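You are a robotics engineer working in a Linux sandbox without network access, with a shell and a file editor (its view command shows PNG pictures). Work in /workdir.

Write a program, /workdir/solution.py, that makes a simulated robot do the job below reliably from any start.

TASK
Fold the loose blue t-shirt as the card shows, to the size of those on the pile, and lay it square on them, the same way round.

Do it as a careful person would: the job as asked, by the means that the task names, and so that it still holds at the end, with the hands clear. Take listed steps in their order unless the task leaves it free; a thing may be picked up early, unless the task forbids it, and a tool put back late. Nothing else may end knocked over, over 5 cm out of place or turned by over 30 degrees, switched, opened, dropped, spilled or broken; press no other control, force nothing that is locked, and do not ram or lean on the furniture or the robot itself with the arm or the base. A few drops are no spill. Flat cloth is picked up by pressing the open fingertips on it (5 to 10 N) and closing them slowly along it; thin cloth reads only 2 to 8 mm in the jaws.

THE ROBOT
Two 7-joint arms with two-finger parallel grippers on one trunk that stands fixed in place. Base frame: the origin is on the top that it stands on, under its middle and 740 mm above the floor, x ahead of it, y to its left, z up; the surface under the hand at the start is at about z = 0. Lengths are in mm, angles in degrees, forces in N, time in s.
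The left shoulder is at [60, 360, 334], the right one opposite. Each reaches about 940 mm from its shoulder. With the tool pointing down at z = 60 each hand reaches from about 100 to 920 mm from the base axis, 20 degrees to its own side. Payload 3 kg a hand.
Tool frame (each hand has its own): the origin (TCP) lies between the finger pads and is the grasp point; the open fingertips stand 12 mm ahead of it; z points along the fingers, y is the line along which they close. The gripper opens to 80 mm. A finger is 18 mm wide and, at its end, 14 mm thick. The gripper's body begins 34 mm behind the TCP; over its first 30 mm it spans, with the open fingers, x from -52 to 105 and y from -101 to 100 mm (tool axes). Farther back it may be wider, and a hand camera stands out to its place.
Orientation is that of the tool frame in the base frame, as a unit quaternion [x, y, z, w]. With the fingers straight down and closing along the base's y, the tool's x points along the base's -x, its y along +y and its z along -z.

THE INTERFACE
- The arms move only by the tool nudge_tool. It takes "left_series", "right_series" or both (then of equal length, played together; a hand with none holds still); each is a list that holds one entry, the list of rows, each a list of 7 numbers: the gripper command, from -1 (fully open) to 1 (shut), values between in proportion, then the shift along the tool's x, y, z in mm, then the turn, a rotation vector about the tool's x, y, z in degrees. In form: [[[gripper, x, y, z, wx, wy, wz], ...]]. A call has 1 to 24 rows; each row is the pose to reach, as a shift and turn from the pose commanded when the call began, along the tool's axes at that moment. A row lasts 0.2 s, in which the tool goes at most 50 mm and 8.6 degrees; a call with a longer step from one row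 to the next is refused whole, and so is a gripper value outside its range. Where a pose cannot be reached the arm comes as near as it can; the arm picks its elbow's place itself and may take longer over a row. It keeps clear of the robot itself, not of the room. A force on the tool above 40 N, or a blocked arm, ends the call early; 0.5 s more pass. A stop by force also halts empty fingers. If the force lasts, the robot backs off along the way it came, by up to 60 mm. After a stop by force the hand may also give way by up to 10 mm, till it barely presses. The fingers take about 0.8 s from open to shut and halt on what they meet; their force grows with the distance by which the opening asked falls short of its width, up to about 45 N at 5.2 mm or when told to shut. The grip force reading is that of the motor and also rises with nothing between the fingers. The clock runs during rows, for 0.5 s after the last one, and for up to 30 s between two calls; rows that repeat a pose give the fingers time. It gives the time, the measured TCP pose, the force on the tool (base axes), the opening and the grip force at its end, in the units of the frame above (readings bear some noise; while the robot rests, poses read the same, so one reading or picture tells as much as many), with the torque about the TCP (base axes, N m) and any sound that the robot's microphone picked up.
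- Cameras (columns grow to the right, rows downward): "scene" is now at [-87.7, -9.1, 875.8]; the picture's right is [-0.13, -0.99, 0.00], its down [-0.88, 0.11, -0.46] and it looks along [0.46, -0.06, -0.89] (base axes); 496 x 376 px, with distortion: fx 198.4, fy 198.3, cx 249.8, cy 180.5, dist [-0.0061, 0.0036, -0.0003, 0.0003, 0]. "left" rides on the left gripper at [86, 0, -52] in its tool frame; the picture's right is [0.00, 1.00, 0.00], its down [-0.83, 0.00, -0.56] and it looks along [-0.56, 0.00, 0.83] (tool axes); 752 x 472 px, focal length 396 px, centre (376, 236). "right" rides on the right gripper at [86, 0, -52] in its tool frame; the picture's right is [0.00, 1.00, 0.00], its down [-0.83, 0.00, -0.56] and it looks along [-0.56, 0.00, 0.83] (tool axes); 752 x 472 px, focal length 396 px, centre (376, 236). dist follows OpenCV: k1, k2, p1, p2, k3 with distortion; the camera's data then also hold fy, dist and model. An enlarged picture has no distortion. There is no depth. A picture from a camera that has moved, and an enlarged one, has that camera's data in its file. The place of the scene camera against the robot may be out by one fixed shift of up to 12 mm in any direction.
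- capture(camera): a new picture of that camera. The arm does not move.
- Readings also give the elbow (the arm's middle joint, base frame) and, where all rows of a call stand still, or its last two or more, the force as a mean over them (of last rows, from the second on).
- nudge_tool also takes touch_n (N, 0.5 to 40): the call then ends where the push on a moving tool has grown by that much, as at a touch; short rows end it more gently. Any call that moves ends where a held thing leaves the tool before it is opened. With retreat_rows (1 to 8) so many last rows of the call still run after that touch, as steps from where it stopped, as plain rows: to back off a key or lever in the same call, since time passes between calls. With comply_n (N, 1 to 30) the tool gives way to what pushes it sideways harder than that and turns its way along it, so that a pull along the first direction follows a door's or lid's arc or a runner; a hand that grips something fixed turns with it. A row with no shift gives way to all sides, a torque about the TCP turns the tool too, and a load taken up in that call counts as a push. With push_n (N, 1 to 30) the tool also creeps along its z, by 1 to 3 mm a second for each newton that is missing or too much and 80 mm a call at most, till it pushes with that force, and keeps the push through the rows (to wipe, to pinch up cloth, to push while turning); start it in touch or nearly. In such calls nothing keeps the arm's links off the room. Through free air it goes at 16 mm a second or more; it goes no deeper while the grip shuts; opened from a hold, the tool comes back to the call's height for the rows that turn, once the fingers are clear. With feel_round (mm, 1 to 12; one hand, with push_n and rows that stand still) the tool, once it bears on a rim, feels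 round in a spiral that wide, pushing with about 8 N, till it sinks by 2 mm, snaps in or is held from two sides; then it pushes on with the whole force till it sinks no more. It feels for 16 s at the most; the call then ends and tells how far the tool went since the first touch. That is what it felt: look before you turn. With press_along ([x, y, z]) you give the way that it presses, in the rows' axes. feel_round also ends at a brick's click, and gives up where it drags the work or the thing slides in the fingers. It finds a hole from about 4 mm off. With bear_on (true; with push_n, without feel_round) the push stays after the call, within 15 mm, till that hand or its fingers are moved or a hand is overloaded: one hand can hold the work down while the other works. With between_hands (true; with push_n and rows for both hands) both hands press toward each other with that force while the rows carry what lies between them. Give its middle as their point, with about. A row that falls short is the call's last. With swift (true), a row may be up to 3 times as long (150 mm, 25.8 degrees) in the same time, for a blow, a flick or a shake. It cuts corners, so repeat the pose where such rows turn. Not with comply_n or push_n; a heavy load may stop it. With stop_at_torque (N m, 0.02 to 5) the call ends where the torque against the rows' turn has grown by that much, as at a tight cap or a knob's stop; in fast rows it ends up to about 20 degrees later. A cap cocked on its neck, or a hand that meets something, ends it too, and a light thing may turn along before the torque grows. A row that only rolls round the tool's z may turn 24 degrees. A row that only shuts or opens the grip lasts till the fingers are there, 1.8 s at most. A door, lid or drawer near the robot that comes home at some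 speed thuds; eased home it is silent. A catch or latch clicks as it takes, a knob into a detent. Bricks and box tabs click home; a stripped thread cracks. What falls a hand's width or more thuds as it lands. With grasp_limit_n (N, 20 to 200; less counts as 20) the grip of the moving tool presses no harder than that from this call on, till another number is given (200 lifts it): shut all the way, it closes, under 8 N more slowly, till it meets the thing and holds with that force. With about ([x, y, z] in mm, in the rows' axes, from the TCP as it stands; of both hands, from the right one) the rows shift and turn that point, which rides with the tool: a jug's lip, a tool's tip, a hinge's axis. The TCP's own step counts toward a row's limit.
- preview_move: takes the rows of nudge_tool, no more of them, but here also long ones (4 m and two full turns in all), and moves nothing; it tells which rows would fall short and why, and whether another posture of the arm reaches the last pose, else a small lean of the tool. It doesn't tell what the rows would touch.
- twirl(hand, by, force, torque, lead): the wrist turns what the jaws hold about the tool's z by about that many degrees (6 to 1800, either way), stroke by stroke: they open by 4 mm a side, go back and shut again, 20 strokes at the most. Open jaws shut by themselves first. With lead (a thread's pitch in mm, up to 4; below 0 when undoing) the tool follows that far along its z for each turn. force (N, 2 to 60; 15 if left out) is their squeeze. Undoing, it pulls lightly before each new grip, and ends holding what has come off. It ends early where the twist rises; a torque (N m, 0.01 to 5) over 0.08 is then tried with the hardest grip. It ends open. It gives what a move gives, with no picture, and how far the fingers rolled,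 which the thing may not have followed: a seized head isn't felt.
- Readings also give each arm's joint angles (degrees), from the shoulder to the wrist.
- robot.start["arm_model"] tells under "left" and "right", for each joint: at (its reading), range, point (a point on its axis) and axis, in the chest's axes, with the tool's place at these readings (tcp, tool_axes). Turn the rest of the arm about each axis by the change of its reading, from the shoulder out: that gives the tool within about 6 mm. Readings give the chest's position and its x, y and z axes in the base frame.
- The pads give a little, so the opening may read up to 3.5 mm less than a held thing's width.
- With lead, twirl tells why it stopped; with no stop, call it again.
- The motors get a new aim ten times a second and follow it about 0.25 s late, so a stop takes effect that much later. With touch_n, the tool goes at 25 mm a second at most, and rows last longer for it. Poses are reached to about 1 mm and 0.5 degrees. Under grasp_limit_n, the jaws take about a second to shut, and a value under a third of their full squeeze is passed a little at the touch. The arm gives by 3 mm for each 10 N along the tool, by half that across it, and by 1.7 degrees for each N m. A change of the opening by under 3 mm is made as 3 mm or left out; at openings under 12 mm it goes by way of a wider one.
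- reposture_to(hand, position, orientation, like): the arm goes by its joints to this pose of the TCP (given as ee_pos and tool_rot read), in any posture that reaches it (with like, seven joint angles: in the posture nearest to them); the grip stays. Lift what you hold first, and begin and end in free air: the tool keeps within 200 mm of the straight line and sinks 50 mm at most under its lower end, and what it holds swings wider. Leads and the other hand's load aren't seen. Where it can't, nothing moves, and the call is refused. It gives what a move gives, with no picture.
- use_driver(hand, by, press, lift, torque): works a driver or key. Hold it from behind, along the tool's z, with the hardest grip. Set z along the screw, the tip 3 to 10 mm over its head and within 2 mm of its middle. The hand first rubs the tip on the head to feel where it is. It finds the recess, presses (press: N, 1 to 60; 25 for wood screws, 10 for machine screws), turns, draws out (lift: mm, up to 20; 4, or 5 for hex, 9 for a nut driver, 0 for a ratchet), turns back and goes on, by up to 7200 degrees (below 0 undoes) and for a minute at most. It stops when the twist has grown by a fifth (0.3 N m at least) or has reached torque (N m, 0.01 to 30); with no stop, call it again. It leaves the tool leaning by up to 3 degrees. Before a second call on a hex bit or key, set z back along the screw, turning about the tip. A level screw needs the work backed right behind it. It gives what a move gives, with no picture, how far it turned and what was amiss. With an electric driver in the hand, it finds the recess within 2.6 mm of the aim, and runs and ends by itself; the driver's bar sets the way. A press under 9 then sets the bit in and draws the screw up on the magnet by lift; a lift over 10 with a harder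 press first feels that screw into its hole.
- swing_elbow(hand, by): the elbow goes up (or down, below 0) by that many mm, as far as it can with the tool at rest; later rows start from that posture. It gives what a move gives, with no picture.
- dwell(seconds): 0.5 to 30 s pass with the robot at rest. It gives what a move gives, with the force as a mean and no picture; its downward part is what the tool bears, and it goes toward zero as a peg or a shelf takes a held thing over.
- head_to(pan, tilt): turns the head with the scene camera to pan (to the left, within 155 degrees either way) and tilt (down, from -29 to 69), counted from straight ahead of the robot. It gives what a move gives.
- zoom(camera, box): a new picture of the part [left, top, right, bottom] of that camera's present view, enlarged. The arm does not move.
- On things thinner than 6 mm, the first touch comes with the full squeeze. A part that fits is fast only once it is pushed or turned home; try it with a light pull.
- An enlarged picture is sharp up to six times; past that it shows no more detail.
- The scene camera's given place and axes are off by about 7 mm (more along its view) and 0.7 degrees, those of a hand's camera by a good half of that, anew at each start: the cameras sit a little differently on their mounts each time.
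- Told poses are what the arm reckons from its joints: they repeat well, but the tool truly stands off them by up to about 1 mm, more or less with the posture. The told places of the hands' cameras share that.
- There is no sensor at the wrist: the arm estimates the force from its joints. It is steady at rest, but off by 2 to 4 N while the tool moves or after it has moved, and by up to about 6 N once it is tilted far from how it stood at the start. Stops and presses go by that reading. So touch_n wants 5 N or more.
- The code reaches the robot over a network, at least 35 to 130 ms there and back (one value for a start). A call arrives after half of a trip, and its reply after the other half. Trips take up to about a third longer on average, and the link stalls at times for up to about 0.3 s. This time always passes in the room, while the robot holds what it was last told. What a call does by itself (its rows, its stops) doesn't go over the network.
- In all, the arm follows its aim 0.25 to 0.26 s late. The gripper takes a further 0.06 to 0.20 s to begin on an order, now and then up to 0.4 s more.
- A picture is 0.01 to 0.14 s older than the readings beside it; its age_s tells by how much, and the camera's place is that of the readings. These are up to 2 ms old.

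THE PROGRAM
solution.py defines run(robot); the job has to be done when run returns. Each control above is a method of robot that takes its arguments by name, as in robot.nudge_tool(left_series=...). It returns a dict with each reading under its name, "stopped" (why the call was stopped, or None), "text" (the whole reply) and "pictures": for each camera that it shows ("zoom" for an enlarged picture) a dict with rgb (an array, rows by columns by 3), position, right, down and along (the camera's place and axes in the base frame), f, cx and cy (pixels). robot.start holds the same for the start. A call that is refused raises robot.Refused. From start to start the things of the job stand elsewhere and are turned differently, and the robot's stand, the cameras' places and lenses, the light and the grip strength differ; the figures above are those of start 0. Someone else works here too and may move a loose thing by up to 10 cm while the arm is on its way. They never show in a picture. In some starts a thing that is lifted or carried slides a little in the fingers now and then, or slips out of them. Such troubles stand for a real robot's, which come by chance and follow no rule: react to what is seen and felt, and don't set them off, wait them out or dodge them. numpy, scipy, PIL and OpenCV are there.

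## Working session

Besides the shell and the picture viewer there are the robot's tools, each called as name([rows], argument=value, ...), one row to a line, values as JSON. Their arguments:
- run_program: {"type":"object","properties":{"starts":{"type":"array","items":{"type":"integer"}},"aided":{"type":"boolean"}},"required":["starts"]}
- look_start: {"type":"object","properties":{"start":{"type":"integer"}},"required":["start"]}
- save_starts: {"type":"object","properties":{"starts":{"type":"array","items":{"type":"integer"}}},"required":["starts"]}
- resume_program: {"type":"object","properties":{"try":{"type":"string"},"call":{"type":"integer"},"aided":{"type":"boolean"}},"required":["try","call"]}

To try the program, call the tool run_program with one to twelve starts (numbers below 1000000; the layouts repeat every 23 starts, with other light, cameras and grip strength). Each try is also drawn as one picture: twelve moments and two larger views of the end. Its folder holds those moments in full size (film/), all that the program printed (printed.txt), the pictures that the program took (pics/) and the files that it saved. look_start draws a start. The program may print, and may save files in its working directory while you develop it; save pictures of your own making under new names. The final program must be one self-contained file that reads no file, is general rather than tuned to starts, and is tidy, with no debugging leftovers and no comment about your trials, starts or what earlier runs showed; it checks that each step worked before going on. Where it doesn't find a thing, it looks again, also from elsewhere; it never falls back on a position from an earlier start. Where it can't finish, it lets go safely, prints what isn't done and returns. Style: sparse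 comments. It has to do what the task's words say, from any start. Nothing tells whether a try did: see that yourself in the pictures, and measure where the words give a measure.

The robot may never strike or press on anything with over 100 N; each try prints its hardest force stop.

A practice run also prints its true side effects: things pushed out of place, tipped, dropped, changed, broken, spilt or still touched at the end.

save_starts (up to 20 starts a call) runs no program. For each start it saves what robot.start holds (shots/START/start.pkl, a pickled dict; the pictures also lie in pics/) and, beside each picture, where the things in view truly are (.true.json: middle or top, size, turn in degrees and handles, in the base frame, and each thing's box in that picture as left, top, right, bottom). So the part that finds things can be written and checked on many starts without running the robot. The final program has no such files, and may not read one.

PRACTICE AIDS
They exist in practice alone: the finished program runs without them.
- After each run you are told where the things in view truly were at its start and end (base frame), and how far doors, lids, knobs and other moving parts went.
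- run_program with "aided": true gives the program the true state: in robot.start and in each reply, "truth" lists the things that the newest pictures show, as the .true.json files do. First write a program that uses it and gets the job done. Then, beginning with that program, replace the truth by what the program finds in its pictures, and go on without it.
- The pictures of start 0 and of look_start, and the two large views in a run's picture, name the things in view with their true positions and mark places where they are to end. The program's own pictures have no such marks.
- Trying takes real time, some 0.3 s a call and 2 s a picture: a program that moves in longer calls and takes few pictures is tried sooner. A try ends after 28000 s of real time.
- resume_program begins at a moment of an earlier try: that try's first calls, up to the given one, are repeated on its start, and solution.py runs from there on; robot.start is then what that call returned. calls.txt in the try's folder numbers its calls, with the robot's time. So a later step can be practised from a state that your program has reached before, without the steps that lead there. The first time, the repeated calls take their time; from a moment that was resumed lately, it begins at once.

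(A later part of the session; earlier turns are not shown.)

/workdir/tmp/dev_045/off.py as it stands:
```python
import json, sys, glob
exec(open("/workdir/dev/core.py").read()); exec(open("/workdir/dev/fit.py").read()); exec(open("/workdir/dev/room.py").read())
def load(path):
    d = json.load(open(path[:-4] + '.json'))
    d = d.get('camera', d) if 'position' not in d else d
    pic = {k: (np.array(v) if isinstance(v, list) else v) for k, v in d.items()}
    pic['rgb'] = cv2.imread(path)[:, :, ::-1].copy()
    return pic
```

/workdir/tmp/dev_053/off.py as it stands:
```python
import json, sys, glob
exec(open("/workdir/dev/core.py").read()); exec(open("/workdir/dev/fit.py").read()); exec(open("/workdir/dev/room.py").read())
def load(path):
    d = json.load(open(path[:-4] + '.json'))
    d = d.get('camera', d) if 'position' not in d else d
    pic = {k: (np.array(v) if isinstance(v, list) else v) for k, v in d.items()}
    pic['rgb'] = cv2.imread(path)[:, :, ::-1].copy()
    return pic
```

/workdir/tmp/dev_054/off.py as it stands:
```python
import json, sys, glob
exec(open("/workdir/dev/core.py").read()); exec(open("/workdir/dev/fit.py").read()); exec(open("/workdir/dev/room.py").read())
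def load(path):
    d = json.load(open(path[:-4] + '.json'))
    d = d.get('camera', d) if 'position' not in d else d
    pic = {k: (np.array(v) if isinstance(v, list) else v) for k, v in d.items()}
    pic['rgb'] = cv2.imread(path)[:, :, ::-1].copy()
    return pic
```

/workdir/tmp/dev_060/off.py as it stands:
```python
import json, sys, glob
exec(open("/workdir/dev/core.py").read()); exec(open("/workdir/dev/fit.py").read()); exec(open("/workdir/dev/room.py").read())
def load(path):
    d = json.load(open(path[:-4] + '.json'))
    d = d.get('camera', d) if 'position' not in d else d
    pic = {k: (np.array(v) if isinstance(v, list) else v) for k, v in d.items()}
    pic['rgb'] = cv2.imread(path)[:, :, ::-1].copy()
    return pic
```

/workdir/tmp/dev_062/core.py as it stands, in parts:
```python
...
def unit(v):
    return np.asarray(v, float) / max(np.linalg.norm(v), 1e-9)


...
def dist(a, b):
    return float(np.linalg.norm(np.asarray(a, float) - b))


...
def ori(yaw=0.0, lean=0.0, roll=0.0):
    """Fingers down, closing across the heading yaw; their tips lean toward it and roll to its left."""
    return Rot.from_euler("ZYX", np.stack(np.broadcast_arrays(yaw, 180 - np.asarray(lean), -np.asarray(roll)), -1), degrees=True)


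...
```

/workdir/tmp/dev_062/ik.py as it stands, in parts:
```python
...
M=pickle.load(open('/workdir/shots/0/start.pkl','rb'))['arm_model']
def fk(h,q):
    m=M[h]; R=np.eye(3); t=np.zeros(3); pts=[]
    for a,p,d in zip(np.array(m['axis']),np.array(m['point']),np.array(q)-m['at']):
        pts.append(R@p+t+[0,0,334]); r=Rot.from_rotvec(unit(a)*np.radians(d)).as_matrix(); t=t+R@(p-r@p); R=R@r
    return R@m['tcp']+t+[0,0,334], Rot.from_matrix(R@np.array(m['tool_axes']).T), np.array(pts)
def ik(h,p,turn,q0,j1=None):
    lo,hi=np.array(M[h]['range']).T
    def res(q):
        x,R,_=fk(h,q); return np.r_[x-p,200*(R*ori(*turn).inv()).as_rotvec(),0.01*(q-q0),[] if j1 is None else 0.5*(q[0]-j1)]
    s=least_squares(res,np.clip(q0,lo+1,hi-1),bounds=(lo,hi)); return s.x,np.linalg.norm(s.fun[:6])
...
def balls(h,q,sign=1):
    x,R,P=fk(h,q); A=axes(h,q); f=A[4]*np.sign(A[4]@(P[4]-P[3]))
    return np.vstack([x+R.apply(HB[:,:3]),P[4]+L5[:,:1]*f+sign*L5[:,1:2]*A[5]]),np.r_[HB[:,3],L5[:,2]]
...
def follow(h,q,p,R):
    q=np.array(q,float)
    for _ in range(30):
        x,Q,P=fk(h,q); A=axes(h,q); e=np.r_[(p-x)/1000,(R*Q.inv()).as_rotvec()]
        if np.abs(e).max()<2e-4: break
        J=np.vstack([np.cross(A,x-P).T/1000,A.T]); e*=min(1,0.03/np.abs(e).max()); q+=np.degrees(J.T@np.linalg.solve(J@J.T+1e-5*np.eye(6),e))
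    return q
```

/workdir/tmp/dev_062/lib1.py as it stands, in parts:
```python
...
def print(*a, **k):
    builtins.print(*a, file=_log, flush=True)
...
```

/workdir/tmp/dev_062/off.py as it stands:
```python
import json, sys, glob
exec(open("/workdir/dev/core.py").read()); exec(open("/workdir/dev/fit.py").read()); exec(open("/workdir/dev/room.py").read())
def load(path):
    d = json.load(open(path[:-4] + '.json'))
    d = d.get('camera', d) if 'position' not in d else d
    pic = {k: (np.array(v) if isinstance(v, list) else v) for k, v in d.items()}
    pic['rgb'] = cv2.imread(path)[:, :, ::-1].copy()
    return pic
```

```bash
cd /workdir; cat dev/stack.py; cat dev/e34.py; cat tmp/t60.py; cat dev/sum.sh; ls runs | tail -30
```

```text
# The fingers' height over the pile, by the way that is left to go.
TOW_LEFT, TOW_HEIGHT = (0, 24, 75, 150, 225, 420, 560), (28, 50, 85, 95, 85, 60, 0)
# The shirt stretches behind the fingers; the aim allows for it.
LANDING = (-5, 3)
CARD_VIEWS = ([270, -400, 500], [270, -520, 520], [300, -250, 520])


def off_foot(p):
    """The nearest place to p over which the right hand moves freely past its own arm."""
    return FOOT["right"] + unit(p - FOOT["right"]) * max(dist(p, FOOT["right"]), 300)


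class Stacking(Folding):
    """Brings the folded shirt onto the pile."""

    def stack(self):
        start, size = box_frame(self.shape.points, 0)
        self.survey_card()
        self.survey_pile()
        self.station({"right": ([330, -330, 400], (-45, 0))})
        self.tow(start, size)
        self.square_up()

    def survey_card(self):
        for place in CARD_VIEWS:
            if dist(self.pos("right"), place) > 5:
                self.station({"right": (place, (0, -5))})
            card = find_card(self.picture("right"), self.wall)
            if card:
                self.room = Room(self.wall, card)
                log("room", self.wall, card.origin, card.heading)  # DEV
                return
        raise Trouble("the card is not to be seen")

    def look_down(self, p):
        """A picture of a place, from as nearly above it as the right arm gets."""
        x = max(p[0] + 53, 170)
        self.station({"right": ([x, p[1], 480], (0, -27 - np.degrees((x - 53 - p[0]) / 500)))})
        return self.picture("right")

    def survey_pile(self):
        for place in ((140, -600), (140, -780), (400, -650)):
            mask = pile_mask(top_view(self.look_down(place), 50))
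            if mask.sum() * CELL ** 2 > 20000:
                pics = [self.look_down(points(mask).mean(0) + [0, d]) for d in (50, -50)]
                self.pile = Pile(pics)
                pickle.dump(dict(pics=pics, truth=self.reply.get("truth")), open("pile.pkl", "wb")); log("pile", self.pile.origin, self.pile.heading, self.pile.height, self.pile_truth())  # DEV
                return
        raise Trouble("the pile is not to be seen")

    def pile_truth(self):  # DEV
        return [(t["centre"], t["yaw"] + 90) for t in self.reply.get("truth") or [] if t["name"].startswith("folded") and t["centre"][2] > 45]  # DEV

    def tow(self, start, size):
        """Tows the shirt by the outer corner of its fold, which keeps its layers together."""
        out = np.array([-1, -1]) @ start.axes
        corner = self.shape.tip(start.table(-size / 2), out, 60)
        if corner is None:
            raise Trouble("the fold has no corner")
        spot = Spot(corner, out, out, inset=20, opening=44, thick=6)
        self.take({"right": spot}, {"right": near_yaw(heading(out) + 90, (10, 20))})
        start, yaw = Frame(start.origin + spot.shift, start.heading), self.turn("right")[0]
        hand, pull = tow_plan(start, self.pos("right")[:2], Frame(self.pile.table(LANDING), self.pile.heading), self.room)
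        gone = np.linspace(0, len(hand) - 1, len(hand)) * dist(*hand[:2])
        log("TOW", start.origin, start.heading, size, start.own(hand[0]), hand[-1], gone[-1])  # DEV
        pickle.dump(dict(hand=hand, pull=pull, start=(start.origin, start.heading), size=size, pile=(self.pile.origin, self.pile.heading, self.pile.height), card=(self.room.card.origin, self.room.card.heading)), open(fresh("plan"), "wb"))  # DEV
        heights = np.minimum(self.pile.height + np.interp(gone[-1] - gone, TOW_LEFT, TOW_HEIGHT), 40 + 0.8 * gone)
        self.carry([{"right": at(p, z)} for p, z in zip(hand, heights)], [{"right": yaw + a} for a in pull - pull[0]], step=45)
        self.leave(10 * along(pull[-1]))

    def leave(self, comb=(0, 0)):
        self.let_go(["right"], comb)
        self.move({"right": (at(off_foot(self.pos("right")[:2]), 400), (self.turn("right")[0], 0), OPEN)})

    def load(self):
        """The points of the loose shirt on the pile and beside it."""
        pics = [self.look_down(self.pile.origin + d) for d in ([0, 60], [60, 0], [0, 0])]
        pickle.dump(dict(pics=pics[::-1], truth=self.reply.get("truth"), pile=(self.pile.origin, self.pile.heading, self.pile.height)), open(fresh("tow"), "wb"))  # DEV
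        t = shirt_truth(self.reply)  # DEV
        if t: log("   END", self.pile.own(t["corners"]).round().astype(int), "top", t["top_z"], self.pile_truth())  # DEV
        return self.pile.load(pics[::-1])

    def load_corner(self, dots, out):
        """The spot of a load that lies farthest one way, the hand's turn there and its margin."""
        spot = Spot(dots[dots @ out > (dots @ out).max() - 3].mean(0), out, out, inset=14, opening=40)
        spot.thick = self.pile.height + 2 if self.pile.shape.inside(spot.middle())[0] > -30 else 3
        return spot, *self.room.turn("right", [spot.above(12), spot.above()], either_way("right", spot.p, out, (15, 30)))

    def nip(self, spot, turn):
        """Pinches a spot by the pile; False if the hand does not get there or stays empty."""
        over = off_foot(spot.p)
        try:
            self.go({"right": [(at(over, 400), (turn[0], 0), jaws(spot.opening)), (at((over + spot.p) / 2, 240), turn), (spot.above(60),)]})
            self.pinch({"right": spot}, {"right": turn})
        except Trouble:
            return False
        return self.holds("right")

    def square_up(self):
        """Measures how the shirt lies on the pile, and pulls a corner that is short of its place."""
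        for left in (2, 1, 0):
            dots = self.load()
            frame, size = box_frame(dots, self.pile.heading)
            off, own = misplaced(frame, self.pile), self.pile.own(dots)
            edges = np.abs(np.r_[-own.min(0), own.max(0)] - np.tile(SIZE, 2) / 2).max()
            log(self.now["t"], "LANDED", self.pile.own(frame.origin), frame.heading - self.pile.heading, size, off, own.min(0), own.max(0), edges, filled(dots, size))  # DEV
            if np.abs(size - SIZE).max() > TOLERANCE or filled(dots, size) < 0.86:
                raise Trouble("the shirt does not lie neatly on the pile")
            if max(off + 4, edges) <= TOLERANCE - 2 or not left or not self.tug(dots, frame):
                break
        if max(off, edges) > TOLERANCE or FORCE.pop():  # DEV
            raise Trouble("the shirt does not lie square on the pile")

    def tug(self, dots, frame):
        """Pulls at the corner that helps most; False if none does."""
        found = [(misplaced(frame, self.pile) - 3, None, None, None)]
        for corner in CORNERS:
            spot, turn, margin = self.load_corner(dots, unit(np.sign(corner) @ frame.axes))
            if margin > 0:
                found += [(misplaced(end, self.pile) + 0.05 * dist(way, 0), spot, turn, way) for way, end in tugs(frame, spot.middle())]
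        gain, spot, turn, way = min(found, key=lambda f: f[0])
        if spot is None:
            return False
        log("TUG", self.pile.own(spot.p), way @ self.pile.axes.T, gain)  # DEV
        if self.nip(spot, turn):
            self.move({"right": [(self.pos("right") + at((way - 6 * spot.out) * t, z),) for t, z in ((0.2, 8), (0.8, 12), (1, 6))]}, step=10)
        self.leave(4 * spot.out)
        return True

    def fetch(self):
        """Lifts the shirt off the pile, or from beside it, and lays it on the open table again."""
        for toward in (-135, -45, -90, 0, 180, 45):
            dots = self.load()
            if len(dots) * CELL ** 2 < 8000:
                return
            spot, turn, margin = self.load_corner(dots, along(self.pile.heading + toward))
            log("FETCH", spot.p, np.array(turn), margin)  # DEV
            if margin > 0 and self.nip(spot, turn):
                over = off_foot(dots.mean(0))
                way = [at(spot.middle(), 150), at(over, 420), at(over, 560), [230, -540, 600], [290, -360, 600], [300, -60, 600], [450, 40, 200], [520, 60, 40]]
                self.carry([{"right": p} for p in way], [{"right": turn[0] * t} for t in (1, 0.8, 0.6, 0.3, 0, 0, 0, 0)])
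                return self.let_go(["right"])
            if margin > 0:
                self.leave()
        raise Trouble("the shirt does not come off the pile")


FORCE = [False] * 9
def run(robot):
  try:
    j = Job(robot); j.survey()
    j.station({"left": ([j.wall - 290, 70, 620], (0, -27)), "right": ([360, -420, 430], (0, 0))})
    j.go({"left": ([300, 150, 540], (0, 0))})
    for h in HANDS: log(j.reposture(h, [310, 120 * SIDE[h], 230], (-135 * SIDE[h], 26), ELBOWS[h]))
    j.go({h: ([245, 80 * SIDE[h] - 15, 104], (-135 * SIDE[h], 26)) for h in HANDS}); j.go({h: ([175, 80 * SIDE[h] - 15, 25],) for h in HANDS})
    j.go({h: [([175 + t * 430, 82 * SIDE[h] - 15, z], (-yaw * SIDE[h], lean)) for t, z, yaw, lean in ROLL] for h in HANDS}, step=45)
    j.station({"left": ([j.wall - 290, 70, 620], (0, -27)), "right": ([360, -420, 430], (0, 0))})
    j.survey_pile()
    for o, hd in ((j.pile.origin, j.pile.heading), ((63, -587), 3), ((120, -582), -13), ((53, -653), -20), ((187, -587), 12), ((262, -540), 14)):
        f = Frame(o, hd); dots = f.table(np.stack(np.meshgrid(np.arange(-100, 101, 2.), np.arange(-116, 117, 2.)), -1).reshape(-1, 2))
        for c in ((1, -1), (1, 1)):
            spot, turn, margin = j.load_corner(dots, unit(np.array(c) @ f.axes)); spot.thick = 80
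            turn, margin = j.room.turn("right", [at(spot.middle(), 76), spot.above(84)], either_way("right", spot.p, spot.out, (15, 30)))
            log("CORNER", np.array(o), c, spot.p, np.array(turn), margin)
            if margin > 0:
                j.station({"right": ([170, o[1], 480], (0, -27))})
                over = FOOT["right"] + unit(spot.p - FOOT["right"]) * max(dist(spot.p, FOOT["right"]), 300)
                ok = j.move({"right": [(at(over, 400), (turn[0], 0), jaws(spot.opening)), (at((over + spot.p) / 2, 240), turn), (spot.above(44),)]}) and j.move({"right": (at(spot.middle(), 82),)})
                log("   ok", ok, j.now["right_joint angles"]); j.let_go(["right"])
  except Exception: log("CRASH", traceback.format_exc()[-900:])
exec(open('/workdir/dev/off.py').read()); exec(open('/workdir/dev/tow.py').read()); import pickle,glob,os,re
D=[dict(f=d['f'],p=d['p'],c=d['c'],e=d['e']) for d in pickle.load(open('tmp/landings.pkl','rb'))]
for f in sorted(glob.glob('runs/06[2-9]_start*')+glob.glob('runs/07*_start*')):
    if not os.path.exists(f+'/plan0.pkl'): continue
    L=open(f+'/log.txt').read().split('\n'); n=-1
    for i,l in enumerate(L):
        if l.startswith('TOW'):
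            n+=1
            if L[i+1].startswith('   END') and 'LANDED' in L[i+2]:
                c=np.array(eval(L[i+1][7:L[i+1].index('top')]),float); c=np.array([c[np.argmax(c@np.array(k))] for k in ((-1,-1),(1,-1),(1,1),(-1,1))])
                D.append(dict(f=f,p=pickle.load(open(f+f'/plan{n}.pkl','rb')),c=c,e=[-heading(c[1]-c[0]), -(heading(c[2]-c[1])-90), -heading(c[2]-c[3]), -(heading(c[3]-c[0])-90)]))
def sim(d,H,SK,Hend,w=.5,knots=(70,170)):
    p=d['p']; hand=p['hand']; S=Frame(*p['start']); P=Frame(*p['pile'][:2])
    path=resample(hand,6.0); left=np.arange(len(path))[::-1]*6.0
    a0=a=heading(w*unit(hand[0]-S.origin)+(1-w)*unit(np.array([-100,-116])@S.axes))-SK
    for s,l in zip(np.diff(path,axis=0),left): a+=np.degrees(perp(along(a))@s/np.interp(l,knots,(Hend,H)))
    return S.heading+a-a0-P.heading
y=np.array([np.mean(d['e']) for d in D]); 
r=least_squares(lambda x:np.array([sim(d,*x) for d in D])-y,[92,3,175,.5],x_scale=[10,1,10,.1]); print(r.x.round(2),r.fun.std().round(2))
res=-r.fun; now=y-np.array([sim(d,92,3.2,175) for d in D]); print(now.mean(),now.std())
for d,a,b in zip(D,y,res): print(d['f'][5:].replace('start',''),round(a,1),round(b,1),end=' | ')
def feats(d):
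    p=d['p']; S=Frame(*p['start']); hand=p['hand']; g=np.r_[0,np.cumsum(np.linalg.norm(np.diff(hand,axis=0),axis=1))]
    return [1,p['pile'][1],*S.own(hand[0]),*p['size'],g[-1],*p['pile'][0],p['start'][1],dist(p['pile'][0],FOOT['right']),p['start'][0][0]]
X=np.array([feats(d) for d in D]); names='1 pileh gv gu W L len px py sh pr sx'.split(); print()
for k in (1,2):
    out=[]
    for c in itertools.combinations(range(1,len(names)),k):
        A=X[:,(0,)+c]; Hm=A@np.linalg.pinv(A); out.append((np.sqrt((((res-Hm@res)/(1-np.diag(Hm)))**2).mean()).round(2),[names[i] for i in c],np.linalg.lstsq(A,res,rcond=None)[0].round(3)))
    for o in sorted(out,key=lambda r:r[0])[:3]: print(o)
M=np.array([d['c'].mean(0) for d in D if d['f']>'runs/062']); yy=y[-len(M):]; A=np.c_[np.ones(len(yy)),yy]; co=np.linalg.lstsq(A,M,rcond=None)[0]; print(co.round(2),(M-A@co).std(0))
#!/bin/bash
# usage: sum.sh NNN [pattern]
for d in $(ls -d /workdir/runs/$1_start* | sort -V); do echo "== $(basename $d)"; grep -E "${2:-STATE|TROUBLE|STOP|CRASH|Error|FLAT|GAVE|tight|reposture}" $d/log.txt | cut -c1-${3:-150}; done
055_start0
056_start0
057_start0
058_start0
059_start0
060_start69
060_start71
060_start72
060_start75
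060_start76
060_start78
060_start79
060_start80
060_start81
060_start83
060_start87
060_start88
061_start0
062_start100
062_start105
062_start107
062_start108
062_start109
062_start112
062_start113
062_start114
062_start93
062_start96
062_start97
062_start99
```

```bash
cd /workdir; cat dev/ed.py; sed -n 1,60p dev/ik.py
```

```text
def sub(f, *pairs):
    s=open(f).read()
    for a,b in pairs:
        assert s.count(a)==1,(f,a,s.count(a)); s=s.replace(a,b)
    open(f,'w').write(s)
def cut(f,a,b):
    s=open(f).read(); i=s.index(a); return s[i:s.index(b,i)] if b else s[i:]
exec(open('/workdir/dev/off.py').read()); import pickle
M=pickle.load(open('/workdir/shots/0/start.pkl','rb'))['arm_model']
def fk(h,q):
    m=M[h]; R=np.eye(3); t=np.zeros(3); pts=[]
    for a,p,d in zip(np.array(m['axis']),np.array(m['point']),np.array(q)-m['at']):
        pts.append(R@p+t+[0,0,334]); r=Rot.from_rotvec(unit(a)*np.radians(d)).as_matrix(); t=t+R@(p-r@p); R=R@r
    return R@m['tcp']+t+[0,0,334], Rot.from_matrix(R@np.array(m['tool_axes']).T), np.array(pts)
def ik(h,p,turn,q0,j1=None):
    lo,hi=np.array(M[h]['range']).T
    def res(q):
        x,R,_=fk(h,q); return np.r_[x-p,200*(R*ori(*turn).inv()).as_rotvec(),0.01*(q-q0),[] if j1 is None else 0.5*(q[0]-j1)]
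    s=least_squares(res,np.clip(q0,lo+1,hi-1),bounds=(lo,hi)); return s.x,np.linalg.norm(s.fun[:6])
def chain(h,q):
    x,R,P=fk(h,q); z=R.apply([0,0,1]); K=[P[1],P[2],P[3],P[4],x-210*z,x-60*z]
    return np.vstack([np.linspace(a,b,12) for a,b in zip(K,K[1:])])
def gap(ql,qr):
    a,b=chain('left',ql),chain('right',qr); d=np.linalg.norm(a[:,None]-b,axis=2); i,j=np.unravel_index(d.argmin(),d.shape); return round(d.min()),round(i/12,1),round(j/12,1)
def ik3(h,p,turn,j3):
    inw=-SIDE[h]*heading(np.array(p[:2])-FOOT[h]); q0=np.array([inw,30,j3,120,0,40,inw+SIDE[h]*turn[0]]); lo,hi=np.array(M[h]['range']).T
    def res(q):
        x,R,_=fk(h,q); return np.r_[x-p,200*(R*ori(*turn).inv()).as_rotvec(),0.005*(q-q0),0.5*(q[2]-j3)]
    return least_squares(res,np.clip(q0,lo+1,hi-1),bounds=(lo,hi)).x
def axes(h,q):
    m=M[h]; R=np.eye(3); out=[]
    for a,d in zip(np.array(m['axis']),np.array(q)-m['at']):
        out.append(R@unit(a)); R=R@Rot.from_rotvec(unit(a)*np.radians(d)).as_matrix()
    return np.array(out)
HB=np.array([(0,72,-62,32),(0,-72,-62,32),(0,26,-70,38),(0,-26,-70,38),(80,0,-60,28),(-30,0,-56,24),(0,0,-130,45),(0,0,-185,46),(0,0,-240,46)],float)
L5=np.array([(-330,0,60),(-270,0,60),(-210,10,55),(-150,55,38),(-100,75,33),(-50,82,36),(0,78,50),(0,30,50),(0,-5,48)],float)
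NAMES=['endA','endB','midA','midB','cam','back','l7a','l7b','l6']+['fa1','fa2','fa3','thin1','thin2','thin3','head','w1','w2']
def balls(h,q,sign=1):
    x,R,P=fk(h,q); A=axes(h,q); f=A[4]*np.sign(A[4]@(P[4]-P[3]))
    return np.vstack([x+R.apply(HB[:,:3]),P[4]+L5[:,:1]*f+sign*L5[:,1:2]*A[5]]),np.r_[HB[:,3],L5[:,2]]
def gap2(ql,qr,sign=1):
    (a,r),(b,_)=balls('left',ql,sign),balls('right',qr,sign); d=np.linalg.norm(a[:,None]-b,axis=2)-r[:,None]-r
    i,j=np.unravel_index(d.argmin(),d.shape); return round(d.min()),NAMES[i],NAMES[j]
def follow(h,q,p,R):
    q=np.array(q,float)
    for _ in range(30):
        x,Q,P=fk(h,q); A=axes(h,q); e=np.r_[(p-x)/1000,(R*Q.inv()).as_rotvec()]
        if np.abs(e).max()<2e-4: break
        J=np.vstack([np.cross(A,x-P).T/1000,A.T]); e*=min(1,0.03/np.abs(e).max()); q+=np.degrees(J.T@np.linalg.solve(J@J.T+1e-5*np.eye(6),e))
    return q
```

```bash
cd /workdir; grep -n -B3 -A8 REFUSED runs/062_start100/log.txt | cut -c1-220; grep -n -i "refus" runs/062_start100/calls.txt | cut -c1-600; python tmp/t60.py
```

```text
128-  pinch 293.0 {'right': ([651.8, -84.0, 15.0], 4.4, 5.1)}
129-   truth [[635, 107, 21], [647, 23, 20], [295, -26, 16], [261, 68, 13], [176, -2, 2]] top 32.0 corners [[197, -89], [656, -34], [631, 166], [162, 81]]
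130-  edges [103.6, 100.4] [85.0, 87.3, 90.3, 96.5, 99.6, 98.7] [94.6, 96.8, 96.1, 99.5, 101.5, 101.9] 485.97
131:  REFUSED reposture left [310, 120, 230] [-135, 26] t["refused"])
132-Refused: it found no way there; nothing moved
133-
134-  fine left [4.0, 4.0] [10.0, -0.4]
135-  fine right [0.0, 0.0] [1.5, 2.0]
136-  take left [181.2, 80.1] [-126.4, 26.0] 9.56
137-  take right [204.5, -81.2] [143.6, 26.0] 19.36
138-  pinch 324.0 {'left': ([181.9, 80.3, 18.9], 3.4, 4.9), 'right': ([204.7, -80.7, 18.8], 2.9, 5.0)}
139-  span 162.93 [79.6, -84.4] [27.2, 26.1] 487.08 [[619.8, 154.3], [645.5, -7.7]] [682.5, 657.5]
[ 65.62   6.57 166.24   0.58] 2.53
1.240040473102269 2.766059762994848
054_46 -10.8 -1.8 | 054_52 9.9 1.0 | 054_53 -0.6 0.7 | 054_57 5.3 1.5 | 054_58 2.0 -1.3 | 054_60 -3.4 -6.7 | 054_61 -1.9 -1.8 | 054_62 -1.5 -1.6 | 054_64 -7.4 -0.9 | 054_68 5.4 2.2 | 060_69 -6.9 1.4 | 060_71 8.6 2.4 | 060_72 5.9 2.9 | 060_75 9.6 4.0 | 060_78 -4.1 -1.8 | 060_79 5.4 1.6 | 060_80 0.7 -0.6 | 060_81 2.0 -0.8 | 060_83 1.4 -2.7 | 060_87 -3.6 2.7 | 060_88 -0.3 -3.3 | 062_100 -2.8 -2.8 | 062_105 5.2 2.9 | 062_107 2.3 0.1 | 062_108 5.1 3.4 | 062_109 2.7 1.5 | 062_112 1.5 0.4 | 062_113 0.5 0.5 | 062_114 -2.9 -4.3 | 062_93 7.3 4.5 | 062_93 2.4 -0.4 | 062_96 -2.9 -3.4 | 062_97 3.2 0.6 | 
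(np.float64(2.49), ['py'], array([16.071,  0.027]))
(np.float64(2.55), ['len'], array([ 9.581, -0.012]))
(np.float64(2.56), ['sh'], array([ 0.349, -0.224]))
(np.float64(2.36), ['py', 'sh'], array([19.202,  0.031, -0.275]))
(np.float64(2.47), ['pileh', 'len'], array([17.315, -0.08 , -0.022]))
(np.float64(2.47), ['sh', 'pr'], array([ 7.116, -0.276, -0.026]))
[[-2.6   1.87]
 [ 1.65 -1.28]] [3.71866063 3.67911705]
```

```bash
cd /workdir; cat dev/off.py; cat > tmp/t61.py <<'E'
exec(open('/workdir/dev/ik.py').read())
h='left'
q0=np.array([22,-42,12,125,8,96,31.]); q0,_=ik(h,np.array([300,150,540.]),(0,0),q0)
E=np.array([-76,71,102,157,-48,64,-62.])
def leg(qa,qb):
    Q=np.linspace(qa,qb,30); P=np.array([fk(h,q)[0] for q in Q]); a,b=P[0],P[-1]; u=unit(b-a); t=np.clip((P-a)@u,0,dist(a,b)); dev=np.linalg.norm(P-a-t[:,None]*u,axis=1).max()
    B=[balls(h,q) for q in Q]; mx=max((c[:,0]+r).max() for c,r in B); mz=min((c[:,2]-r).min() for c,r in B)
    return round(dev), round(min(a[2],b[2])-P[:,2].min()), round(mx), round(mz)
for gz in (230,300):
  qg,e=ik(h,np.array([310,120,gz*1.]),(-135,26),E); print('goal',gz,qg.round(),round(e,1))
  for p,t in (([300,150,540],(0,0)),([310,130,420],(-70,10)),([300,150,400],(0,0)),([300,150,300],(0,0)),([310,120,260],(-70,10)),([310,120,230],(-135,26)),([300,200,450],(-90,20)),([280,250,300],(-60,0)),([250,200,300],(-90,0)),([350,200,300],(-135,26))):
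    q=q0.copy()
    for s in np.linspace(0,1,15)[1:]:
        q=follow(h,q,np.array([300,150,540.])*(1-s)+s*np.array(p),ori(t[0]*s,t[1]*s))
    print(p,t,q.round(),'dev,sink,maxx,minz',leg(q,qg))
E
python tmp/t61.py; grep -h "repost left" runs/062_start{93,96,97,99}/trace.txt | grep "310\.\|309\." | head; grep -B2 -h "repost left \[3[01][09]" runs/062_start96/trace.txt | cut -c1-200 | head
```

```text
import json, sys, glob
exec(open("/workdir/dev/core.py").read()); exec(open("/workdir/dev/fit.py").read()); exec(open("/workdir/dev/room.py").read())
def load(path):
    d = json.load(open(path[:-4] + '.json'))
    d = d.get('camera', d) if 'position' not in d else d
    pic = {k: (np.array(v) if isinstance(v, list) else v) for k, v in d.items()}
    pic['rgb'] = cv2.imread(path)[:, :, ::-1].copy()
    return pic
goal 230 [-77.  72. 103. 157. -48.  64. -62.] 0.0
[300, 150, 540] (0, 0) [ 22. -42.  12. 125.   8.  96.  31.] dev,sink,maxx,minz (156, 126, 524, 75)
[310, 130, 420] (-70, 10) [ 43. -46.  -2. 149.   4.  69. -30.] dev,sink,maxx,minz (201, 160, 465, 33)
[300, 150, 400] (0, 0) [ 23. -46.  14. 148.  10.  77.  31.] dev,sink,maxx,minz (189, 143, 465, 57)
[300, 150, 300] (0, 0) [ 24. -42.  17. 160.  13.  61.  30.] dev,sink,maxx,minz (213, 156, 465, 45)
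[310, 120, 260] (-70, 10) [ 43. -36.  -1. 166.   6.  41. -32.] dev,sink,maxx,minz (242, 184, 465, 11)
[310, 120, 230] (-135, 26) [  72.  -30.  -41.  161.    9.   48. -105.] dev,sink,maxx,minz (274, 204, 465, -23)
[300, 200, 450] (-90, 20) [ 50. -61. -18. 151.  -0.  76. -51.] dev,sink,maxx,minz (222, 163, 465, 26)
[280, 250, 300] (-60, 0) [ 35. -60.  -8. 170.  -7.  70. -27.] dev,sink,maxx,minz (242, 166, 465, 20)
[250, 200, 300] (-90, 0) [ 47. -59.  -7. 170.  -6.  69. -44.] dev,sink,maxx,minz (245, 166, 465, 19)
[350, 200, 300] (-135, 26) [  64.  -42.  -45.  154.   -4.   66. -104.] dev,sink,maxx,minz (264, 192, 478, -12)
goal 300 [-77.  74. 114. 153. -39.  73. -60.] 0.0
[300, 150, 540] (0, 0) [ 22. -42.  12. 125.   8.  96.  31.] dev,sink,maxx,minz (172, 160, 511, 108)
[310, 130, 420] (-70, 10) [ 43. -46.  -2. 149.   4.  69. -30.] dev,sink,maxx,minz (232, 206, 468, 55)
[300, 150, 400] (0, 0) [ 23. -46.  14. 148.  10.  77.  31.] dev,sink,maxx,minz (216, 187, 468, 83)
[300, 150, 300] (0, 0) [ 24. -42.  17. 160.  13.  61.  30.] dev,sink,maxx,minz (235, 207, 468, 66)
[310, 120, 260] (-70, 10) [ 43. -36.  -1. 166.   6.  41. -32.] dev,sink,maxx,minz (249, 200, 468, 25)
[310, 120, 230] (-135, 26) [  72.  -30.  -41.  161.    9.   48. -105.] dev,sink,maxx,minz (255, 189, 468, -12)
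[300, 200, 450] (-90, 20) [ 50. -61. -18. 151.  -0.  76. -51.] dev,sink,maxx,minz (244, 207, 468, 47)
[280, 250, 300] (-60, 0) [ 35. -60.  -8. 170.  -7.  70. -27.] dev,sink,maxx,minz (231, 215, 468, 38)
[250, 200, 300] (-90, 0) [ 47. -59.  -7. 170.  -6.  69. -44.] dev,sink,maxx,minz (229, 215, 468, 36)
[350, 200, 300] (-135, 26) [  64.  -42.  -45.  154.   -4.   66. -104.] dev,sink,maxx,minz (280, 241, 476, 4)
195.7 repost left [310.5, 119.1, 230.3] q[-77, 71, 103, 157, -47, 64, -62] None
559.7 repost left [310.4, 119.7, 230.0] q[-77, 71, 103, 157, -47, 64, -62] None
225.7 repost left [309.6, 119.9, 229.9] q[-77, 72, 103, 158, -48, 64, -62] None
190.6 repost left [309.8, 119.6, 230.2] q[-77, 71, 103, 157, -47, 64, -62] None
184.2 repost left [310.0, 120.3, 230.5] q[-77, 72, 103, 157, -48, 64, -62] None
219.7 repost left [440.0, 69.5, 619.8] q[20, 11, 12, 60, 16, 132, 41] None
221.5 w777 n4 {} l [300.0, 149.8, 539.9] e[0.0, -0.0, -0.0, 0.0, 0.0, 0.0] q[21, -42, 12, 125, 8, 96, 31] w80.0 g0.0 F[0.6, -0.1, -0.2]
225.7 repost left [309.6, 119.9, 229.9] q[-77, 72, 103, 158, -48, 64, -62] None
```

```bash
cd /workdir; cat > tmp/t62.py <<'E'
exec(open('/workdir/dev/ik.py').read())
from scipy.optimize import minimize
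h='left'
q0=np.array([22,-42,12,125,8,96,31.]); q0,_=ik(h,np.array([300,150,540.]),(0,0),q0)
E=np.array([-77,72,103,157,-48,64,-62.])
lo,hi=np.array(M[h]['range']).T; print(lo,hi)
def leg(qa,qb,n=9):
    Q=np.linspace(qa,qb,n); P=np.array([fk(h,q)[0] for q in Q]); a,b=P[0],P[-1]; u=unit(b-a); t=np.clip((P-a)@u,0,dist(a,b)); dev=np.linalg.norm(P-a-t[:,None]*u,axis=1).max()
    B=[balls(h,q) for q in Q]; mx=max((c[:,0]+r).max() for c,r in B)
    foot=min((np.hypot(c[:9,0]-60,c[:9,1]-360)-r[:9]).min() for c,r in B); trunk=min((np.hypot(c[:,0],c[:,1])-r).min() for c,r in B)
    return np.array([dev, min(a[2],b[2])-P[:,2].min(), mx, foot, trunk, P[:,2].min()])
def pose(q):
    x,R,_=fk(h,q); y,p,r=(R*ori().inv()).as_euler('ZYX',degrees=True); return np.r_[x,y,-p,r]
def res(q):
    out=[pose(q)[5]*3,*(0.05*(q-(q0+E)/2))]
    for l in (leg(q0,q),leg(q,E)): out+=[max(l[0]-120,0),2*max(l[1]-15,0),max(l[2]-560,0),max(130-l[3],0),max(110-l[4],0)]
    return out
for t in (0.4,0.6):
    s=least_squares(res,q0+(E-q0)*t,bounds=(lo+5,hi-5),max_nfev=25,diff_step=None); q=s.x
    print(q.round(),pose(q).round(),leg(q0,q,25).round(),leg(q,E,25).round(), fk(h,q)[2][3].round())
E
time python tmp/t62.py
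```

```text
[-164.  -99. -164.    6. -164.  -33. -209.] [164.  99. 164. 174. 164. 179. 119.]
[-28.  16.  66. 149. -27.  71.   4.] [291. 206. 112. -59. -43.  -0.] [ 78.   0. 479. 234. 208. 112.] [ 58.  15. 467. 233. 234.  97.] [200. 348. 629.]
[-28.  17.  65. 148. -27.  71.   4.] [298. 205. 111. -59. -43.  -0.] [ 78.   0. 484. 236. 210. 111.] [ 59.  15. 467. 238. 237.  96.] [205. 351. 626.]
real	0m6.049s
user	0m4.177s
sys	0m0.060s
```

```bash
cd /workdir; sed -i 's/max(110-l\[4\],0)\]/max(110-l[4],0),2*max(200-l[5],0)]/' tmp/t62.py; sed -i 's/for t in (0.4,0.6)/for t in (0.3,0.5,0.7)/' tmp/t62.py; time python tmp/t62.py
```

```text
[-164.  -99. -164.    6. -164.  -33. -209.] [164.  99. 164. 174. 164. 179. 119.]
[-12.  -7.  80.  83.  13. 119.  18.] [162. -87. 562. -52. -22.  -0.] [ 44.  15. 354. 236. 109. 525.] [109.  16. 562. 247. 110. 216.] [ 55. 276. 650.]
[-28.  12.  93. 114. -12.  86.   2.] [301. -55. 344. -68. -19.   0.] [ 58.  16. 423. 236. 159. 328.] [ 49.  15. 516. 247. 228. 216.] [152. 315. 644.]
[-28.  22.  99. 138. -23.  75.  11.] [203.   6. 215. -78. -26.  -0.] [ 97.  12. 407. 236. 110. 203.] [ 25.  15. 469. 247. 110. 200.] [192. 337. 632.]
real	0m7.952s
user	0m5.170s
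sys	0m0.061s
```

```bash
cd /workdir; grep -n -A12 "^TOW" runs/062_start109/log.txt | cut -c1-240 | head -40; grep -E "^room|^pile" runs/062_start109/log.txt | cut -c1-200; python - <<'E'
import pickle,numpy as np
p=pickle.load(open('runs/062_start109/plan0.pkl','rb')); print(np.c_[p['hand'],p['pull']].round()[::2].tolist())
E
```

```text
95:TOW [565.9, -25.8] -1.85 [206.5, 244.1] [-73.6, -102.7] [36.6, -688.3] 789.16
96-244.1 STOP stopped in row 15 (right hand): the force on the tool passed its limit at 40 N (the readings are from after the stop); t
97-244.1 SHORT right [309.6, -402.3, 109.4, -9.4, -23.8, 0.5] aim [185.6, -653.2, 153.1, -26.5, -9.0, 0.0] [-33.1, -9.3, 25.1, 166.2, 6.3, 46.3, -5.0] 
98-244.1 ROUND FAILED a move fell short
99-   END [[172, 115], [330, 288], [480, 148], [310, -14]] top 39.0 [([145.0, -617.0, 52.0], -7.0)]
100-FETCH [246.4, -463.2] [-52.6, -36.0] 18.86
101-260.4 STOP stopped in row 1 (right hand): the force on the tool passed its limit at 40 N (the readings are from after the stop); th
102-   END [[172, 115], [330, 288], [480, 148], [309, -14]] top 39.0 [([145.0, -617.0, 52.0], -7.0)]
103-FETCH [365.8, -421.2] [37.4, -12.0] 12.8
104-  pinch 279.7 {'right': ([358.0, -410.5, 21.9], 4.0, 7.0)}
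105-  hem -37.56 [56.5, 166.1, 186.4] [-145.8, -231.0]
106-  hem 21.66 [76.9, 207.7, 223.4] [-254.1, -87.0]
107-  hem 149.41 [37.6, 172.6, 209.5] [-249.3, -95.5]
--
273:TOW [570.7, -36.4] -0.57 [213.4, 236.8] [-88.7, -98.9] [38.3, -703.6] 770.59
274-   END [[-98, 120], [110, 118], [85, -117], [-106, -110]] top 103.0 [([145.0, -617.0, 52.0], -7.0)]
275-710.9 LANDED [-4.0, 0.0] -0.0 [220.0, 240.0] 4.0 [-114.0, -120.0] [106.0, 120.0] 7.0 0.94
room 728.0 [432.7, -427.9] 11.69
room 728.0 [432.2, -427.2] 11.53
pile [145.9, -623.6] -7.65 60.0 [([145.0, -617.0, 52.0], -7.0)]
room 728.0 [431.9, -427.7] 11.59
pile [145.9, -623.5] -7.69 60.0 [([145.0, -617.0, 52.0], -7.0)]
[[461.0, -96.0, -147.0], [424.0, -138.0, -140.0], [392.0, -185.0, -132.0], [366.0, -235.0, -126.0], [344.0, -287.0, -119.0], [327.0, -341.0, -114.0], [312.0, -395.0, -110.0], [299.0, -450.0, -107.0], [285.0, -504.0, -106.0], [265.0, -557.0, -108.0], [237.0, -606.0, -114.0], [198.0, -646.0, -124.0], [147.0, -671.0, -135.0], [93.0, -685.0, -144.0], [37.0, -688.0, -153.0]]
```

```bash
cd /workdir; grep -E "^24[0-9]\.|^23[6-9]\." runs/062_start109/trace.txt | cut -c1-260; grep -E " 24[34]\.[0-9]" runs/062_start109/calls.txt | cut -c1-900; ls runs/062_start109 runs/062_start109/film | head -80 | tr '\n' ' '; cat runs/062_start109/printed.txt | tail -5
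```

```text
236.6 w720 n11 {} r [454.6, -94.1, 105.9] e[-1.0, 0.0, -0.0, -0.0, 0.0, -0.0] q[13, 13, 20, 142, -10, 26, 88] w43.8 g0.0 F[-0.6, 0.6, 0.1]
237.7 w723 n2 {} r [460.6, -96.6, 38.5] e[-0.0, -1.0, 0.0, -0.0, -0.0, -0.0] q[17, 25, 13, 139, -18, 18, 93] w43.8 g0.1 F[-0.9, 0.5, 0.6]
239.2 w733 n3 {'touch_n': 16} r [461.4, -95.9, 20.4] e[1.0, 0.0, 4.0, 0.0, 0.0, 0.0] q[19, 28, 11, 138, -20, 15, 94] w43.6 g0.0 F[-0.4, -0.9, 8.8]
240.6 w744 n2 {} r [462.3, -95.1, 20.4] e[1.0, 1.0, 4.0, 0.0, -0.0, 1.0] q[19, 28, 11, 138, -19, 15, 94] w6.0 g37.5 F[0.5, 4.0, 9.3]
244.1 w774 n24 {} r [309.6, -402.3, 109.4] e[124.0, 251.0, -44.0, 17.0, -15.0, 0.0] q[-33, -9, 25, 166, 6, 46, -5] w5.6 g38.1 F[-0.2, 3.3, -1.1]
244.9 w778 n1 {'touch_n': 15} r [309.9, -402.3, 109.4] e[0.0, 0.0, 0.0, 0.0, 0.0, 0.0] q[-33, -9, 25, 166, 6, 46, -5] w5.6 g38.3 F[-0.4, 3.3, -1.0]
246.1 w784 n3 {} l [438.1, 70.0, 620.3] e[0.0, 0.0, 0.0, 0.0, 0.0, 0.0] q[19, 11, 13, 60, 16, 132, 41] w39.6 g0.1 F[0.2, 0.1, -0.8] | r [309.6, -402.4, 159.6] e[0.0, -0.0, 0.0, 0.0, 0.0, 1.0] q[-31, -20, 23, 165, 9, 58, -8] w39.6 g0.0 F[-1.7, 0.6, 0.6]
247.8 w786 n6 {} r [309.8, -403.5, 380.4] e[0.0, -1.0, 0.0, -0.0, 0.0, 0.0] q[-29, -41, 16, 145, 6, 98, -10] w79.6 g0.1 F[-1.7, 1.7, 0.3]
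249.6 w787 n6 {} r [198.4, -564.7, 479.5] e[-1.0, -1.0, -0.0, 0.0, 0.0, 0.0] q[-35, -44, -4, 135, -19, 110, -40] w79.6 g0.1 F[-0.8, 2.2, 0.0]
137 244.1 s nudge_tool
138 244.9 s nudge_tool
runs/062_start109: calls.txt film film.png k01_s0.pkl k02_rope.pkl k03_s1.pkl k04_s2.pkl k05_s3.pkl k06_side.pkl k07_side.pkl k08_pack.pkl k09_s0.pkl k10_rope.pkl k11_s1.pkl k12_rope.pkl k13_s2.pkl k14_s3.pkl k15_s4.pkl k16_rope.pkl k17_s5.pkl k18_rope.pkl k19_s6.pkl k20_s7.pkl k21_s8.pkl k22_side.pkl k23_side.pkl k24_pack.pkl log.txt pics pile.pkl plan0.pkl plan1.pkl printed.txt solution.py tow0.pkl tow1.pkl tow2.pkl trace.txt v01_s0.png v02_rope.png v03_s1.png v04_s2.png v05_s3.png v06_side.png v07_side.png v08_pack.png v09_s0.png v10_rope.png v11_s1.png v12_rope.png v13_s2.png v14_s3.png v15_s4.png v16_rope.png v17_s5.png v18_rope.png v19_s6.png v20_s7.png v21_s8.png v22_side.png v23_side.png v24_pack.png  runs/062_start109/film: 00_0s.png 01_27s.png 02_68s.png 03_94s.png 04_124s.png 05_159s.png 06_225s.png 07_285s.png 08_358s.png 09_443s.png 10_614s.png 11_711s.png Done: the shirt lies folded and square on the pile.
```

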